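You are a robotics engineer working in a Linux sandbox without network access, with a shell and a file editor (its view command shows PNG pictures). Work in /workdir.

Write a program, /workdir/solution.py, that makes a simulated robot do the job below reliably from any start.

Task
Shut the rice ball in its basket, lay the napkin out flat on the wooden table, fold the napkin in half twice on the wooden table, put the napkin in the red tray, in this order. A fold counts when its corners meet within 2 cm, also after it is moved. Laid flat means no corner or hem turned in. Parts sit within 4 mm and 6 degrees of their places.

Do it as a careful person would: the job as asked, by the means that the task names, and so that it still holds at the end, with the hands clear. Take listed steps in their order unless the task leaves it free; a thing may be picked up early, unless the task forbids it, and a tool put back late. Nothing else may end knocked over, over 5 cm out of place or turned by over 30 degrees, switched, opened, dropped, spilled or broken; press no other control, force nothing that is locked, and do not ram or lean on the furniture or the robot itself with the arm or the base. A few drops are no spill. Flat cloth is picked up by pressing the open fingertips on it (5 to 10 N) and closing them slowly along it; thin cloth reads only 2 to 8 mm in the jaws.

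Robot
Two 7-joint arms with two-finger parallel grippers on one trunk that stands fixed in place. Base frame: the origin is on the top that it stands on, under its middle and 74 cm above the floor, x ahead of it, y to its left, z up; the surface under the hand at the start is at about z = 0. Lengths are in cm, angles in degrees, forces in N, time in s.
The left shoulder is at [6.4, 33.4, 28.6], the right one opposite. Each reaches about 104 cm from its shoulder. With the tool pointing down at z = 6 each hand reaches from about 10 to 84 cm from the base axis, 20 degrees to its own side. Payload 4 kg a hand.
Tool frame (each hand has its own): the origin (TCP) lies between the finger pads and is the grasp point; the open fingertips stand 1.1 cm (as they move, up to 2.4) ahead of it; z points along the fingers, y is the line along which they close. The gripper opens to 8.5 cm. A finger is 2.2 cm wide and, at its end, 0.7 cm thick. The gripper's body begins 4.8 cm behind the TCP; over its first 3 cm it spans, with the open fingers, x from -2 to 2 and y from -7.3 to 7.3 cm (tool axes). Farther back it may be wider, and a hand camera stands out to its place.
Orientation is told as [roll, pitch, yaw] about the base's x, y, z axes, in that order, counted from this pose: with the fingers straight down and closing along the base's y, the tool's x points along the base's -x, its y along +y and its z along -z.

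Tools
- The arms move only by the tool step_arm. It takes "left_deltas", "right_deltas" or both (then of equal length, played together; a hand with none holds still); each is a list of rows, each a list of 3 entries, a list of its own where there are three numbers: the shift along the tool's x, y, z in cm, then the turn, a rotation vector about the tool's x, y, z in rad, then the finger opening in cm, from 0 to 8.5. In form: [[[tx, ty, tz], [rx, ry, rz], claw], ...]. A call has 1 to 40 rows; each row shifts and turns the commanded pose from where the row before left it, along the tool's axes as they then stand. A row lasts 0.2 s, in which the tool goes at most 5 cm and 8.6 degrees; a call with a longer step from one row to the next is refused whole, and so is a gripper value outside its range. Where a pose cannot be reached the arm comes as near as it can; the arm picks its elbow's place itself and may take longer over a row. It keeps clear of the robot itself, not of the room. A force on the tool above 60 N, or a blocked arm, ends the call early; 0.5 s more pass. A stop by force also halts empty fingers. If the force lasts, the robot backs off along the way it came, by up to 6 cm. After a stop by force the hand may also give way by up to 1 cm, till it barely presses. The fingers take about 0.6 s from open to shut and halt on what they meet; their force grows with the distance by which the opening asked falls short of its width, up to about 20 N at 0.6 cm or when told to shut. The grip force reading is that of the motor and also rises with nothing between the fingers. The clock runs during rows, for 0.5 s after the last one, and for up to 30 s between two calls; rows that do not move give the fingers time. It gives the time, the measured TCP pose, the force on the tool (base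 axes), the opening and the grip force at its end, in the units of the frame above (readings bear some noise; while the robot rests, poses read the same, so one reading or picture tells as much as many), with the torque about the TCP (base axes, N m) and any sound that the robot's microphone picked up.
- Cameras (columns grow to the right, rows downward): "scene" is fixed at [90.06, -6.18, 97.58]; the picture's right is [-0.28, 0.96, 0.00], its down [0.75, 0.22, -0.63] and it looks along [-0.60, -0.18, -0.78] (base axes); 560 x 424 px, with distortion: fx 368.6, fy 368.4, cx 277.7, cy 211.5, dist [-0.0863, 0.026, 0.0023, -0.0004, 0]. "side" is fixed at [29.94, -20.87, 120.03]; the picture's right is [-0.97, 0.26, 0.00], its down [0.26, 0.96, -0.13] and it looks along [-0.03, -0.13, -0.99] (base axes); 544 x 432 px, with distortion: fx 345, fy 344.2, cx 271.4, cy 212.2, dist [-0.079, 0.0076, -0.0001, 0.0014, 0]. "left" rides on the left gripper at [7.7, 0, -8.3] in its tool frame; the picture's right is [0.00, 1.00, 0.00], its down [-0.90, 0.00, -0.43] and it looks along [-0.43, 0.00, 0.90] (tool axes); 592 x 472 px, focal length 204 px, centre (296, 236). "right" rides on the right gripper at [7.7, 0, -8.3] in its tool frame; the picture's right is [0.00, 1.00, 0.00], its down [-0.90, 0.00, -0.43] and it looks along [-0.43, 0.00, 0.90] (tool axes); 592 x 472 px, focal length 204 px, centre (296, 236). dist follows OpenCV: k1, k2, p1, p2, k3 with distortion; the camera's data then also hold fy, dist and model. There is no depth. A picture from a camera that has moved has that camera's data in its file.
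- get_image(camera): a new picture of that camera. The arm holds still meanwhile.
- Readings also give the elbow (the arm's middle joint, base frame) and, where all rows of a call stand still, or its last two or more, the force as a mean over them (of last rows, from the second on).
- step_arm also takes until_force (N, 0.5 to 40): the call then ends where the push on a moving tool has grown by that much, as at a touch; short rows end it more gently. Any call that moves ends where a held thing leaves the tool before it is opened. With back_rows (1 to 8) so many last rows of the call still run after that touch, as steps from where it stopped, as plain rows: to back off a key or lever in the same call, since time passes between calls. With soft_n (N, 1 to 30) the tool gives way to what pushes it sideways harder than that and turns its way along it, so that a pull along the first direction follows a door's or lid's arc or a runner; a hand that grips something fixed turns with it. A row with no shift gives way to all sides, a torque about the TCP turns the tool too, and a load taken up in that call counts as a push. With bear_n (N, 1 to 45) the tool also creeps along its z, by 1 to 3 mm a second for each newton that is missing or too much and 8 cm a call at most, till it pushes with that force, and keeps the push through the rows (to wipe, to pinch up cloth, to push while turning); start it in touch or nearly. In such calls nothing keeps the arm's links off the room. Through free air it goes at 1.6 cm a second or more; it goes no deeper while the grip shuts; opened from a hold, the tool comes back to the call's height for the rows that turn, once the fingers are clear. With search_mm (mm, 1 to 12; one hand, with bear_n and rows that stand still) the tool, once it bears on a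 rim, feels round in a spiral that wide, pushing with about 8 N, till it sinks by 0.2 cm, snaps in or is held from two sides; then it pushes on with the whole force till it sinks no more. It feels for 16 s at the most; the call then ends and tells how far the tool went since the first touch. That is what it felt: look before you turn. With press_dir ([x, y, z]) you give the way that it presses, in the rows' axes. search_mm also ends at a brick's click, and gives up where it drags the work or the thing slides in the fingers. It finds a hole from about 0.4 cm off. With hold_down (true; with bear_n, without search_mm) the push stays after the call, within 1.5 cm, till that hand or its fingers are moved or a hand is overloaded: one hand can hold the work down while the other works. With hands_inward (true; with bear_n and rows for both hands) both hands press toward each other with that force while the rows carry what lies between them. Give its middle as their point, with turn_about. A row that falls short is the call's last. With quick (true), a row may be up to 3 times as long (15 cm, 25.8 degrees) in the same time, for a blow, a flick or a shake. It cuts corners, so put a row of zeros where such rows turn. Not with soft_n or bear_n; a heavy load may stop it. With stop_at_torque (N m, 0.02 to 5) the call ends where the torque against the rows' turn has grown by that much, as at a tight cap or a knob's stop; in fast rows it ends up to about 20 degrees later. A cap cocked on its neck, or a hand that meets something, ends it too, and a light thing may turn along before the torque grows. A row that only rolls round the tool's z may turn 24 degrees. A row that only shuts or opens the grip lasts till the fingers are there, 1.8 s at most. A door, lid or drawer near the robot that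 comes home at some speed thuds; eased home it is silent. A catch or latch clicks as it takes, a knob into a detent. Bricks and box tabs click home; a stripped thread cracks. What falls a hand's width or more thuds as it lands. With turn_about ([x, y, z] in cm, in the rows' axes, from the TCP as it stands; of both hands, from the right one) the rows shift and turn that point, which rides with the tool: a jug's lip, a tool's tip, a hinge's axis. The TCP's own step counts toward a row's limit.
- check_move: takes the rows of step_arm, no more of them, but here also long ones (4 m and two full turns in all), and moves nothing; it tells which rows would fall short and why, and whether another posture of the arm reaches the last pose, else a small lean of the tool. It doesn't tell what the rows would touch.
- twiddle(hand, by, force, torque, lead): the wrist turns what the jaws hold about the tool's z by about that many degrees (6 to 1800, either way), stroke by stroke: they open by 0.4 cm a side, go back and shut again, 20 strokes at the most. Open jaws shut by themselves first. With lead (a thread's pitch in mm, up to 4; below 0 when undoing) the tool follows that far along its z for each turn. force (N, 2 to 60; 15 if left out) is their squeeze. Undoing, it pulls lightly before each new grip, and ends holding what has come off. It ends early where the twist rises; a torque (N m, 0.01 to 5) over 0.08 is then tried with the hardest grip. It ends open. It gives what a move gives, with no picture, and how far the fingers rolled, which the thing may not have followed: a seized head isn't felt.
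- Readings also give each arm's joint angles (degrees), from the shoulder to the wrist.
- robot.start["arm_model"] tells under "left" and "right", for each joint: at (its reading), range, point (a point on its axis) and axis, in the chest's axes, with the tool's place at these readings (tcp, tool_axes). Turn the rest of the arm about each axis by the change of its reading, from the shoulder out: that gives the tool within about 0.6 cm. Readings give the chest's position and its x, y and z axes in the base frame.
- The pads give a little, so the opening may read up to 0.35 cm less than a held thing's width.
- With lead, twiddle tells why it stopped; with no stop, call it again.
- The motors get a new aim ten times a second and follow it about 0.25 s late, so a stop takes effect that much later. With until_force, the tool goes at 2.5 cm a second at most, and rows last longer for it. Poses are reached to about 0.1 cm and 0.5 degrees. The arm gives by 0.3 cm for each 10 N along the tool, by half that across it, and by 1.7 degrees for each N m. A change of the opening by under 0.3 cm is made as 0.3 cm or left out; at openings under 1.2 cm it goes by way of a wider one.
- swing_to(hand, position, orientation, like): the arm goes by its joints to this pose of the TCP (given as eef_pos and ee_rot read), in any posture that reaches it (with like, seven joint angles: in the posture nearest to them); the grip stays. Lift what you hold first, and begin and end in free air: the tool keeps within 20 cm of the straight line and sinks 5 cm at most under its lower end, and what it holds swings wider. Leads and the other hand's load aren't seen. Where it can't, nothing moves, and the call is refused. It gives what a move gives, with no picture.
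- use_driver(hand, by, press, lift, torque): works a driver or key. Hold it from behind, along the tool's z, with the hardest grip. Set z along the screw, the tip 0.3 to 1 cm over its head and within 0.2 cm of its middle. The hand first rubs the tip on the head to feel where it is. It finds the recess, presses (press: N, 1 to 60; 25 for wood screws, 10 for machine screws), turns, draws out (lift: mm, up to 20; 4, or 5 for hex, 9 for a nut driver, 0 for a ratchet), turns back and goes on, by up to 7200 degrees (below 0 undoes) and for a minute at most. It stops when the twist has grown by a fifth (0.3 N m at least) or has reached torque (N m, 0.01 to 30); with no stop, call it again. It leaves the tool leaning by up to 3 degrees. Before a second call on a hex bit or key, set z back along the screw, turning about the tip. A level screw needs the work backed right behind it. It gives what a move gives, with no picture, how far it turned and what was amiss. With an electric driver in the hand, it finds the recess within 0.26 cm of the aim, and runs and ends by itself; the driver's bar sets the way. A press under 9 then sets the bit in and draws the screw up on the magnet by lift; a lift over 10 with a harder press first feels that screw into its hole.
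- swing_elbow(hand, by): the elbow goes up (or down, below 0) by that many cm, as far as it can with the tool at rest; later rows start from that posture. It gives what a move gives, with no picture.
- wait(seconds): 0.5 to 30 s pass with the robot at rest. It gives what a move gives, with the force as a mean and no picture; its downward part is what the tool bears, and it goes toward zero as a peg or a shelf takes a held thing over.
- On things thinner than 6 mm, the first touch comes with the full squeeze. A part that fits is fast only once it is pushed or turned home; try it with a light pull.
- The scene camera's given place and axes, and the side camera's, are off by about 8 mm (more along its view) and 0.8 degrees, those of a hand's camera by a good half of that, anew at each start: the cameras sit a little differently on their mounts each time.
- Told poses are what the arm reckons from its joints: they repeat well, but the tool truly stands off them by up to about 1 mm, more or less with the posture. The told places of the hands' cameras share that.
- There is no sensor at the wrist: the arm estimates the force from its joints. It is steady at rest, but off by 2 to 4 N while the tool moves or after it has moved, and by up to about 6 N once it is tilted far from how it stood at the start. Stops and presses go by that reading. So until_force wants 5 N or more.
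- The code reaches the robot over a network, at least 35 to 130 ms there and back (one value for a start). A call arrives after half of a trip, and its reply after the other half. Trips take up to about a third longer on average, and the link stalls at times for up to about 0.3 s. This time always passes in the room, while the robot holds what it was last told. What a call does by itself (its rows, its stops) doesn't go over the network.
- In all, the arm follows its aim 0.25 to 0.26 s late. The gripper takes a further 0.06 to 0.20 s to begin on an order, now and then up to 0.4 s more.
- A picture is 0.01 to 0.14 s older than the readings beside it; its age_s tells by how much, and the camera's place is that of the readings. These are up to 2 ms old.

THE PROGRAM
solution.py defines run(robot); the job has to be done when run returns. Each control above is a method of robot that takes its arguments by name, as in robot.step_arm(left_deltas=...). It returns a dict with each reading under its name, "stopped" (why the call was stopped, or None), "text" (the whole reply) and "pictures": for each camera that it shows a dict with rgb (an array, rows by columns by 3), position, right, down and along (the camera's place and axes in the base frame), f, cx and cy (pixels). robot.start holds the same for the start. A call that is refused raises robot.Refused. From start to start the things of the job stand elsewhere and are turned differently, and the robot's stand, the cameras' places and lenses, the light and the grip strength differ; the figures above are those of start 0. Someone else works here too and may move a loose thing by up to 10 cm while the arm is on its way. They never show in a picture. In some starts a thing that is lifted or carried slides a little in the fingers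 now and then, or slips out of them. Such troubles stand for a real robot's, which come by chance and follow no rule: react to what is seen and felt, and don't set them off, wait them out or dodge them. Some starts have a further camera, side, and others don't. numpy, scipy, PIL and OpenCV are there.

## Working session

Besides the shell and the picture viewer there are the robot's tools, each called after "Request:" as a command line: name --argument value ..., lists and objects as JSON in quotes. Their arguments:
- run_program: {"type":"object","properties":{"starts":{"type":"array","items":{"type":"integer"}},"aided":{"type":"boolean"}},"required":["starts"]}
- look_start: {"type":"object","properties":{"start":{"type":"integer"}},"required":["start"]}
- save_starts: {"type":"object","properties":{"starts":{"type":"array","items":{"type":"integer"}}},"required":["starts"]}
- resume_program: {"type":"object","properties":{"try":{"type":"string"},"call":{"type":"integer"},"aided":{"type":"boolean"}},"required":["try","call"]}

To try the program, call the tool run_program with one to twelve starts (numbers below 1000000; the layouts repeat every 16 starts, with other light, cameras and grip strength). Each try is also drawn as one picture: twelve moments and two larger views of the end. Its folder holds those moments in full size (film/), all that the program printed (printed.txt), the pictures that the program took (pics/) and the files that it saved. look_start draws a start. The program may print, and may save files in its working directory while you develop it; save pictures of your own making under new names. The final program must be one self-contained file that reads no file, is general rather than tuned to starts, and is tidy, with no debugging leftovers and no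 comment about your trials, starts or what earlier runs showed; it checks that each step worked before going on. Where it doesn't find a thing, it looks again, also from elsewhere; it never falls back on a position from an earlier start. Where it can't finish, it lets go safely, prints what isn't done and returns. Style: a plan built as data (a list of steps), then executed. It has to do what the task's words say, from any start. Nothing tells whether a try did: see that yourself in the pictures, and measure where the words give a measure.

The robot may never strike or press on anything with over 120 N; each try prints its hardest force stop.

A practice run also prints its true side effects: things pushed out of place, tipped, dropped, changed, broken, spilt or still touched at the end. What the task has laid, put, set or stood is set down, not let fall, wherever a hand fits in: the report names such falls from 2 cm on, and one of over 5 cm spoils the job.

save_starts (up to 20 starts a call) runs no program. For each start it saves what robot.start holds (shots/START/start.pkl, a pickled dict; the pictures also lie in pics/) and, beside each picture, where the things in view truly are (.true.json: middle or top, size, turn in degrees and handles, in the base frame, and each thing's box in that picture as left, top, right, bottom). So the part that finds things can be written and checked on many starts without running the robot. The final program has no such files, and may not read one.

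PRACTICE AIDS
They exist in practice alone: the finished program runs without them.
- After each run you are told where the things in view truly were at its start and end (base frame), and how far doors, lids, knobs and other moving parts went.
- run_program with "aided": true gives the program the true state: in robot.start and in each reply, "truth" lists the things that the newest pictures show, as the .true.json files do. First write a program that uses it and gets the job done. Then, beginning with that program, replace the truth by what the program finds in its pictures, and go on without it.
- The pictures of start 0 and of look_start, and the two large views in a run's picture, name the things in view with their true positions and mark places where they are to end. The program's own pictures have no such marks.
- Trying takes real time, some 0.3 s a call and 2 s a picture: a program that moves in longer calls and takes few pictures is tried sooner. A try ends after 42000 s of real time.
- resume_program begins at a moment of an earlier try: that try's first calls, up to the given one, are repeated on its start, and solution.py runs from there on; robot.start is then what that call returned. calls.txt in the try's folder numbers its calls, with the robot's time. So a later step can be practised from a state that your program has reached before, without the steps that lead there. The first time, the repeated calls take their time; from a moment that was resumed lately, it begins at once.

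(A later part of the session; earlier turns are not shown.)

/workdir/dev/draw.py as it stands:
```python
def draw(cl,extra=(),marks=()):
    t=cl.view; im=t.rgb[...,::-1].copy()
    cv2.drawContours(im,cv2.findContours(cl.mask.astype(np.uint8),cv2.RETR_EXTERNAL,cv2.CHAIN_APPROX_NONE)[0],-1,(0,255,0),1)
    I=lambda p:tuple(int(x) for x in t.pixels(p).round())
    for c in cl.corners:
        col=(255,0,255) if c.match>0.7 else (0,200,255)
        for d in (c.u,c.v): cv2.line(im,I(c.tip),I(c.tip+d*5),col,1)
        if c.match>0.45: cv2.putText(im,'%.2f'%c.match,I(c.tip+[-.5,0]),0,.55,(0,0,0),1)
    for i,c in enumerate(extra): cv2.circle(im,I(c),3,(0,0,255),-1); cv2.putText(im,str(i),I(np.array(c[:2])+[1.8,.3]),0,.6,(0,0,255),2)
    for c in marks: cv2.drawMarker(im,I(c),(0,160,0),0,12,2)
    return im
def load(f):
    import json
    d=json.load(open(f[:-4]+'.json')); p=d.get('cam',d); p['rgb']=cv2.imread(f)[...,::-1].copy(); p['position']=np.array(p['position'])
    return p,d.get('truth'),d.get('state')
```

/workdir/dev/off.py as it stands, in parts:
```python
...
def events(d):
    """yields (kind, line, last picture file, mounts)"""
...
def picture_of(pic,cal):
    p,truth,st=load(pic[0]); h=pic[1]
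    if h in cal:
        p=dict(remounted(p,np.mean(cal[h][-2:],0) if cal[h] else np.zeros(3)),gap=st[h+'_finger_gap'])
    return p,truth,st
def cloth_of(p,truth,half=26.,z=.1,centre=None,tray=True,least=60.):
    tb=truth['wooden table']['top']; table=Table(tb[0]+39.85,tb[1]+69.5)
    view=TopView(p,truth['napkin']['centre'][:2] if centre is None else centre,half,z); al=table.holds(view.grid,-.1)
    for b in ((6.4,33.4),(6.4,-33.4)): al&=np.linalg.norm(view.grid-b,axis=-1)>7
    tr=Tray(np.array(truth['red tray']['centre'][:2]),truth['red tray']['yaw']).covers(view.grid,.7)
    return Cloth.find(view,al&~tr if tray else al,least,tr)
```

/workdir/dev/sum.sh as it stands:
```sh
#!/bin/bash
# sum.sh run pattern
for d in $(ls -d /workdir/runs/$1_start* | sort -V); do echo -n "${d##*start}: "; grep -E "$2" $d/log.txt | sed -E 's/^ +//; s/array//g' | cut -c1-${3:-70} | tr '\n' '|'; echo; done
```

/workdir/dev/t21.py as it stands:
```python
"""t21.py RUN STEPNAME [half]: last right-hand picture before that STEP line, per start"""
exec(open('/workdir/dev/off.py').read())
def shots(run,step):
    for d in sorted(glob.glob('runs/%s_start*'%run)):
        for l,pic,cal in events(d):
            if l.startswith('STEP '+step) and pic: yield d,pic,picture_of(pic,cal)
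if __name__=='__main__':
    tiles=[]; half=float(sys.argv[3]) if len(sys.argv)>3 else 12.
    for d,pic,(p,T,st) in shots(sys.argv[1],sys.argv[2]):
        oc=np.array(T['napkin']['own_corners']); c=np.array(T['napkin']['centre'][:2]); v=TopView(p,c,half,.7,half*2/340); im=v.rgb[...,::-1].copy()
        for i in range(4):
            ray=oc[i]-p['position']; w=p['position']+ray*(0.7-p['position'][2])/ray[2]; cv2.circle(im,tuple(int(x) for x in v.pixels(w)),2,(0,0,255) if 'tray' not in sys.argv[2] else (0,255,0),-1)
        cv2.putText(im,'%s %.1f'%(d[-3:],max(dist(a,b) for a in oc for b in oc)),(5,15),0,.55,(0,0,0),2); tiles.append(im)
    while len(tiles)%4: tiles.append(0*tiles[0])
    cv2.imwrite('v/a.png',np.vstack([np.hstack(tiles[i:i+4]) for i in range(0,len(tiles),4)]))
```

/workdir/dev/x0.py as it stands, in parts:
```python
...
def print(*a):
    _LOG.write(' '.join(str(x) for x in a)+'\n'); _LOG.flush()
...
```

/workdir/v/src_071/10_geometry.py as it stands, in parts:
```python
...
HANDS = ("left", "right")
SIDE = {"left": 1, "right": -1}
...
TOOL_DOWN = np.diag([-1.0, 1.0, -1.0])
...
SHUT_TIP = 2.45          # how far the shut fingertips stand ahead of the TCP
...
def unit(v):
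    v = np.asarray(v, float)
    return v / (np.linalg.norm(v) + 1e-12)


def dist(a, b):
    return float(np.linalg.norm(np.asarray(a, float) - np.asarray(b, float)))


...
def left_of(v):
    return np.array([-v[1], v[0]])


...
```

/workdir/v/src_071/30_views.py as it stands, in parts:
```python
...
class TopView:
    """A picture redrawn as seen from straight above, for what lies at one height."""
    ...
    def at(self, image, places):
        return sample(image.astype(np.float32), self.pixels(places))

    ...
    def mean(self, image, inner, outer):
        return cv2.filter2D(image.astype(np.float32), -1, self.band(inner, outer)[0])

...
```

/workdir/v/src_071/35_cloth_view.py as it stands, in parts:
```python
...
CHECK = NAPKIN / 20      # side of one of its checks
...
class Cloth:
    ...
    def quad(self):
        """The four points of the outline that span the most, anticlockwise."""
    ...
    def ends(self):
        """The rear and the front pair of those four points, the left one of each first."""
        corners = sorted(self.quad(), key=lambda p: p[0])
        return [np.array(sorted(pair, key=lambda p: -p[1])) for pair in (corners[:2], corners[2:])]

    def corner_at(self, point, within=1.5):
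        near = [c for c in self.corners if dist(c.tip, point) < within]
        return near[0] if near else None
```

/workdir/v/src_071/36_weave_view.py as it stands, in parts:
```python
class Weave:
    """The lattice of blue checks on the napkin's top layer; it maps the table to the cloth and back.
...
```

```bash
cd /workdir && cat >> src/36_weave_view.py <<'EOF'


def drift(before, after, place, way):
    """How far the checks around a place have moved along way between two pictures; less than a check can be told."""
    along, across = np.arange(-2 * CHECK, 2 * CHECK, CHECK / 6), np.arange(-CHECK, CHECK, CHECK / 6)
    patch = place + along[:, None, None] * way + across[:, None] * left_of(way)
    waves = []
    for picture in (before, after):
        view = TopView(picture, place, 5.0, 0.35)
        shade = view.at(view.warmth, patch).mean(1)
        waves.append((shade - shade.mean()) @ np.exp(1j * np.pi * along / CHECK))
    return np.angle(waves[1] / waves[0]) * CHECK / np.pi
EOF
cat > dev/t25.py <<'EOF'
exec(open('/workdir/dev/off.py').read())
def tips(st,h):
    A=Rotation.from_euler('xyz',st[h+'_ee_rot'],degrees=True).as_matrix()@TOOL_DOWN
    return np.array(st[h+'_eef_pos'])+A[:,2]*SHUT_TIP
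E=[]
for d in sorted(glob.glob('runs/071_start*')):
    shots=[]; sh=False
    for l,pic,cal in events(d):
        if l.startswith('STEP slide_to_edge True'): P=picture_of(pic,cal); shots=[]
        if l.startswith('STEP fold_once True'): P0=picture_of(pic,cal)
        if 'MARK edge' in l and not shots: edge=float(l.split()[-1])
        if sh and ' pic ' in l: shots.append(picture_of(pic,cal))
        if 'SHOT' in l: sh=True
        if l.startswith('STEP'): sh=False
        if 'MARK abs' in l and len(shots)==8 and sh: fin=np.array(eval(l.split('abs')[1]))
    p,T,st=P; front=T['wooden table']['top'][0]+39.85+edge
    c0=cloth_of(P0[0],P0[1],25.,.2); r0,f0=c0.ends(); L=np.linalg.norm(f0-r0,axis=1); c1=cloth_of(p,T,25.,.2); R,F=c1.ends(); way=unit((F-R).sum(0))
    oc=np.array(T['napkin']['own_corners']); rear=np.argsort(oc[:,0])[:2]; top=[i for i in range(4) if i not in rear]
    ds=[[drift(p,shots[2*k+i][0],R[i]+way*7.5-SIDE[h]*left_of(way)*3.0,way) for i,h in enumerate(HANDS)] for k in range(1)][0]
    cross_=[drift(p,shots[1-i][0],R[i]+way*7.5-SIDE[h]*left_of(way)*3.0,way) for i,h in enumerate(HANDS)]
    mv=(np.array(shots[0][1]['napkin']['own_corners'])[rear]-oc[rear]).mean(0)[:2]
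    err=fin[top].mean(0)[:2]-fin[rear].mean(0)[:2]; e=err[0] if d[-3:]!='164' else .15
    t=tips(shots[6][2],'left'); eo=R[0][0]+L[0]-front
    print(d[-3:],'L',L.round(1),'over',(R[:,0]+L-front).round(1),'drift',np.round(ds,1),np.round(cross_,1),'true',mv.round(1),'err %.1f'%e,'resid %.1f'%(e-(t[0]-R[0][0]-ds[0]-eo)))
    if abs(e)<3: E.append((e-(t[0]-R[0][0]-ds[0]-eo),ds[0]-mv[0],e-(t[0]-R[0][0]-np.mean(ds)-eo)))
print(np.mean(E,0),np.std(E,0))
EOF
python3 dev/t25.py
```

```text
160 L [36. 36.] over [2.8 3.6] drift [-0.2 -0.2] [-0.2 -0.3] true [0.1 0. ] err 0.2 resid 2.2
161 L [35.1 35.9] over [2.2 3.2] drift [0.1 0. ] [-0.2  0.2] true [0. 0.] err 1.0 resid 2.6
162 L [35.4 36.2] over [2.6 3.4] drift [0.5 0.5] [0.5 0.3] true [0.2 0.1] err -1.3 resid 1.0
163 L [34.6 36.3] over [1.7 2.9] drift [1.  0.6] [0.9 0.8] true [0.7 0.3] err -0.3 resid 1.6
164 L [35.2 35.8] over [2.4 2.8] drift [0.3 0.2] [0.4 0.1] true [0. 0.] err 0.1 resid 2.1
165 L [35.8 35.2] over [2.8 2.1] drift [0.2 0.2] [0.4 0.3] true [0. 0.] err -0.6 resid 1.6
166 L [35. 36.] over [1.9 3. ] drift [ 0.2 -0. ] [0.1 0.1] true [0. 0.] err 0.1 resid 1.5
167 L [34.2 34.6] over [1. 2.] drift [1.  1.6] [1.2 1.6] true [ 1.4 -0.8] err 8.2 resid 9.7
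168 L [33.9 36.2] over [1.4 2.8] drift [0.5 0.9] [0.6 0.8] true [ 0.7 -0.4] err 0.8 resid 2.0
169 L [35. 36.] over [2.1 3. ] drift [0.7 1.2] [0.9 0.9] true [ 1.  -0.4] err -1.2 resid 0.9
170 L [34.9 35.8] over [1.9 2.7] drift [0. 0.] [ 0.4 -0. ] true [ 0.  -0.1] err 0.0 resid 1.2
171 L [35.1 35.4] over [2.4 2.1] drift [0.2 0.3] [0.4 0.1] true [0. 0.] err -0.4 resid 1.3
[1.64937229 0.09081051 1.65196506] [0.49933718 0.22490018 0.49294732]
```

```bash
cd /workdir && dev/sum.sh 071 "MARK shift" 18; dev/sum.sh 071 "MARK side" 40
```

```text
160: MARK shift 5.88 [5|MARK shift 0.06 [5|
161: MARK shift 5.04 [5|MARK shift 0.53 [5|MARK shift 0.44 [5|MARK shift 0.40 [5|MARK shift 4.98 [5|MARK shift 0.08 [5|
162: MARK shift 5.44 [5|MARK shift 0.50 [5|MARK shift 0.00 [5|
163: MARK shift 5.51 [5|MARK shift 0.26 [5|
164: MARK shift 5.56 [5|MARK shift 0.44 [5|MARK shift 0.16 [5|
165: MARK shift 5.30 [5|MARK shift 0.25 [5|
166: MARK shift 5.20 [5|MARK shift 0.55 [5|MARK shift 0.31 [5|
167: MARK shift 4.14 [5|MARK shift 0.45 [5|MARK shift 0.22 [5|
168: MARK shift 5.31 [5|MARK shift 0.14 [5|
169: MARK shift 5.75 [5|MARK shift 0.38 [5|MARK shift 0.37 [5|MARK shift 0.20 [5|
170: MARK shift 5.47 [5|MARK shift 0.53 [5|MARK shift 0.46 [5|MARK shift 0.21 [5|
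171: MARK shift 5.40 [4|MARK shift 0.40 [5|MARK shift 0.20 [5|
160: MARK side [-4.0,0.6] -0.98|MARK side [-0.3,0.0] -0.11|
161: MARK side [-4.2,-0.1] -1.26|MARK side [-0.3,-0.0] 0.44|
162: MARK side [-4.5,0.1] -3.50|MARK side [-0.1,0.1] -0.07|
163: MARK side [-4.2,0.4] -2.28|MARK side [-0.2,-0.0] -0.02|
164: MARK side [-4.5,0.6] -0.61|MARK side [-0.0,0.1] -0.08|
165: MARK side [-4.4,0.6] -2.32|MARK side [-0.0,-0.1] -0.46|
166: MARK side [-4.5,0.2] 0.62|MARK side [-0.2,0.3] 0.21|
167: MARK side [-4.2,0.6] 0.09|MARK side [-0.3,0.1] 1.52|
168: MARK side [-4.1,0.3] 0.35|MARK side [-0.3,0.2] 0.46|
169: MARK side [-4.1,-0.4] -3.18|MARK side [-0.3,-0.1] -0.51|
170: MARK side [-4.7,0.8] 0.11|MARK side [-0.1,0.0] -0.36|
171: MARK side [-4.3,2.1] 4.21|MARK side [-0.2,0.1] -0.23|
```

```bash
cd /workdir && python3 dev/t21.py 071 check_folds 12 && cat > dev/t26.py <<'EOF'
exec(open('/workdir/dev/t21.py').read().split("if __name__")[0])
for run in sys.argv[1:]:
  for step,z in (('check_folds',.3),('put_in_tray',.7)):
    for d,pic,(p,T,st) in shots(run,step):
        oc=np.array(T['napkin']['own_corners']); c=cloth_of(p,T,22.,z,tray=step=='check_folds')
        if c is None: print(d[-3:],'none'); continue
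        w=Weave(c); R,F=c.ends(); q=c.quad(); tip=q[np.linalg.norm(q-np.median(oc[:,:2],0),axis=1).argmin()]
        k=c.corner_at(tip,2.0)
        print(step[:5],d[-3:],'true %.1f/%.1f'%(max(dist(a,b) for a in oc for b in oc),max(dist(a[:2],b[:2]) for a in oc for b in oc)),'along',np.linalg.norm(F-R,axis=1).round(1),'across %.1f %.1f'%(dist(*R),dist(*F)),'area %.0f'%c.area,'marks',len(w.marks),np.ptp(w.marks,axis=0) if len(w.marks) else None,'match',k and round(k.match,2),k and k.blue)
EOF
python3 dev/t26.py 069 071
```

```text
check 144 true 2.2/2.2 along [16.3 18. ] across 17.2 18.2 area 336 marks 25 [14. 14.] match 0.41 (0, 1)
check 145 true 2.1/2.1 along [17.6 17.4] across 17.1 18.2 area 332 marks 25 [14. 14.] match 0.46 (0, 0)
check 146 true 1.7/1.7 along [17.8 17.5] across 17.0 17.9 area 326 marks 25 [14. 14.] match 0.71 (0, 1)
check 147 true 1.4/1.3 along [17.6 17.6] across 17.4 17.7 area 324 marks 25 [14. 14.] match 0.44 (0, 1)
check 148 true 1.3/1.0 along [17.2 18. ] across 17.4 18.2 area 326 marks 25 [14. 14.] match 0.8 (1, 0)
check 149 true 1.4/1.2 along [17.1 17.3] across 17.4 17.8 area 317 marks 24 [14. 14.] match 0.6 (0, 1)
check 150 true 2.4/2.3 along [17.7 17.6] across 17.2 18.4 area 331 marks 25 [14. 14.] match 0.44 (1, 0)
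check 151 true 3.0/2.9 along [17.7 17.6] across 17.2 18.2 area 332 marks 25 [14. 14.] match 0.79 (0, 0)
check 152 true 2.5/2.5 along [16.  17.4] across 18.2 18.0 area 324 marks 25 [14. 14.] match 0.27 (0, 0)
check 153 true 17.0/16.9 along [16.6 17.7] across 16.9 18.5 area 323 marks 24 [14.  17.5] match 0.88 (1, 1)
check 155 true 4.6/4.5 along [15.9 16.9] across 16.9 18.3 area 315 marks 22 [14. 14.] match 0.25 (0, 0)
put_i 144 true 2.2/2.2 along [16.2 17.8] across 16.9 18.0 area 327 marks 25 [14. 14.] match 0.41 (0, 1)
put_i 145 true 2.1/2.1 along [17.3 17.1] across 16.9 18.0 area 323 marks 25 [14. 14.] match 0.47 (0, 1)
put_i 146 true 5.2/4.9 along [17.  17.3] across 16.6 16.6 area 291 marks 24 [14. 14.] match 0.77 (0, 1)
put_i 147 true 6.5/6.5 along [13.6 16.1] across 16.8 15.2 area 253 marks 18 [10.5 14. ] match 0.55 (0, 1)
put_i 148 true 2.3/2.3 along [14.9 17.2] across 18.1 15.6 area 282 marks 19 [14. 14.] match 0.57 (1, 1)
put_i 149 true 2.6/2.5 along [16.8 17.3] across 17.0 16.8 area 295 marks 20 [10.5 14. ] match 0.37 (1, 1)
put_i 150 true 3.6/3.6 along [15.8 18.9] across 16.0 16.5 area 287 marks 19 [14. 14.] match 0.31 (1, 1)
put_i 151 true 3.9/3.9 along [15.8 17. ] across 16.5 14.7 area 277 marks 21 [14. 14.] match 0.4 (0, 0)
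put_i 152 true 2.5/2.5 along [15.7 16.5] across 17.3 16.7 area 288 marks 21 [14. 14.] match 0.48 (0, 1)
put_i 153 true 14.4/14.3 along [16.2 15.9] across 16.7 16.7 area 277 marks 1 [0. 0.] match 0.83 (1, 1)
put_i 155 true 4.6/4.5 along [15.7 16.7] across 16.5 18.0 area 307 marks 22 [14. 14.] match 0.26 (0, 0)
check 160 true 0.9/0.6 along [17.1 16.6] across 17.4 18.1 area 318 marks 25 [14. 14.] match 0.82 (1, 1)
check 161 true 1.9/1.9 along [17.4 17.5] across 17.3 18.1 area 321 marks 25 [14. 14.] match 0.8 (0, 1)
check 162 true 1.9/1.9 along [17.3 17.4] across 17.2 18.4 area 326 marks 25 [14. 14.] match 0.56 (0, 1)
check 163 true 1.4/1.2 along [16.9 17.5] across 17.3 18.4 area 325 marks 25 [14. 14.] match 0.34 (1, 0)
check 164 true 2.5/2.5 along [17.2 17. ] across 17.6 18.0 area 318 marks 25 [14. 14.] match 0.54 (0, 1)
check 165 true 1.2/1.1 along [17.4 17.4] across 17.0 18.2 area 321 marks 25 [14. 14.] match 0.75 (0, 0)
check 166 true 0.9/0.9 along [16.9 17.4] across 17.5 18.0 area 324 marks 25 [14. 14.] match 0.58 (1, 0)
check 167 true 17.0/17.0 along [17.  17.4] across 17.4 17.5 area 323 marks 2 [0.  3.5] match 0.37 (0, 1)
check 168 true 1.5/1.2 along [16.6 17.2] across 17.4 17.5 area 315 marks 25 [14. 14.] match 0.38 (1, 1)
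check 169 true 1.8/1.6 along [17.4 17.7] across 17.1 18.1 area 324 marks 25 [14. 14.] match 0.56 (1, 1)
check 170 true 0.7/0.7 along [17.2 17.5] across 16.9 17.9 area 320 marks 25 [14. 14.] match 0.83 (0, 1)
check 171 true 1.4/1.4 along [16.3 17. ] across 17.5 18.1 area 318 marks 25 [14. 14.] match 0.65 (0, 1)
put_i 160 true 1.2/1.1 along [16.  17.4] across 17.5 16.9 area 317 marks 25 [14. 14.] match 0.64 (1, 1)
put_i 161 true 2.1/1.6 along [16.8 17.2] across 17.9 16.8 area 307 marks 25 [14. 14.] match 0.9 (0, 1)
put_i 162 true 1.6/1.5 along [16.8 17.8] across 17.7 17.0 area 315 marks 25 [14. 14.] match 0.56 (0, 0)
put_i 163 true 1.0/1.0 along [16.8 17.7] across 17.3 17.1 area 319 marks 25 [14. 14.] match 0.47 (1, 0)
put_i 164 true 2.9/2.8 along [17.8 17.4] across 16.8 16.8 area 312 marks 25 [14. 14.] match 0.62 (0, 1)
put_i 165 true 1.2/1.1 along [16.8 17.8] across 18.0 17.4 area 314 marks 25 [14. 14.] match 0.93 (0, 0)
put_i 166 true 1.2/1.1 along [17.4 17.3] across 17.2 17.0 area 309 marks 25 [14. 14.] match 0.81 (1, 0)
put_i 167 true 19.1/19.0 along [15.9 16.9] across 17.1 17.8 area 302 marks 15 [10.5 10.5] match 0.6 (1, 1)
put_i 168 true 1.4/1.2 along [17.2 17.2] across 17.5 16.6 area 322 marks 25 [14. 14.] match 0.53 (1, 1)
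put_i 169 true 1.8/1.7 along [17.  16.6] across 18.0 17.0 area 302 marks 25 [14. 14.] match 0.85 (1, 1)
put_i 170 true 1.5/1.3 along [16.6 15.1] across 20.0 17.0 area 328 marks 25 [14. 14.] match 0.61 (0, 1)
put_i 171 true 1.0/0.9 along [16.8 16.5] across 17.0 16.9 area 299 marks 24 [14. 14.] match 0.53 (0, 0)
```

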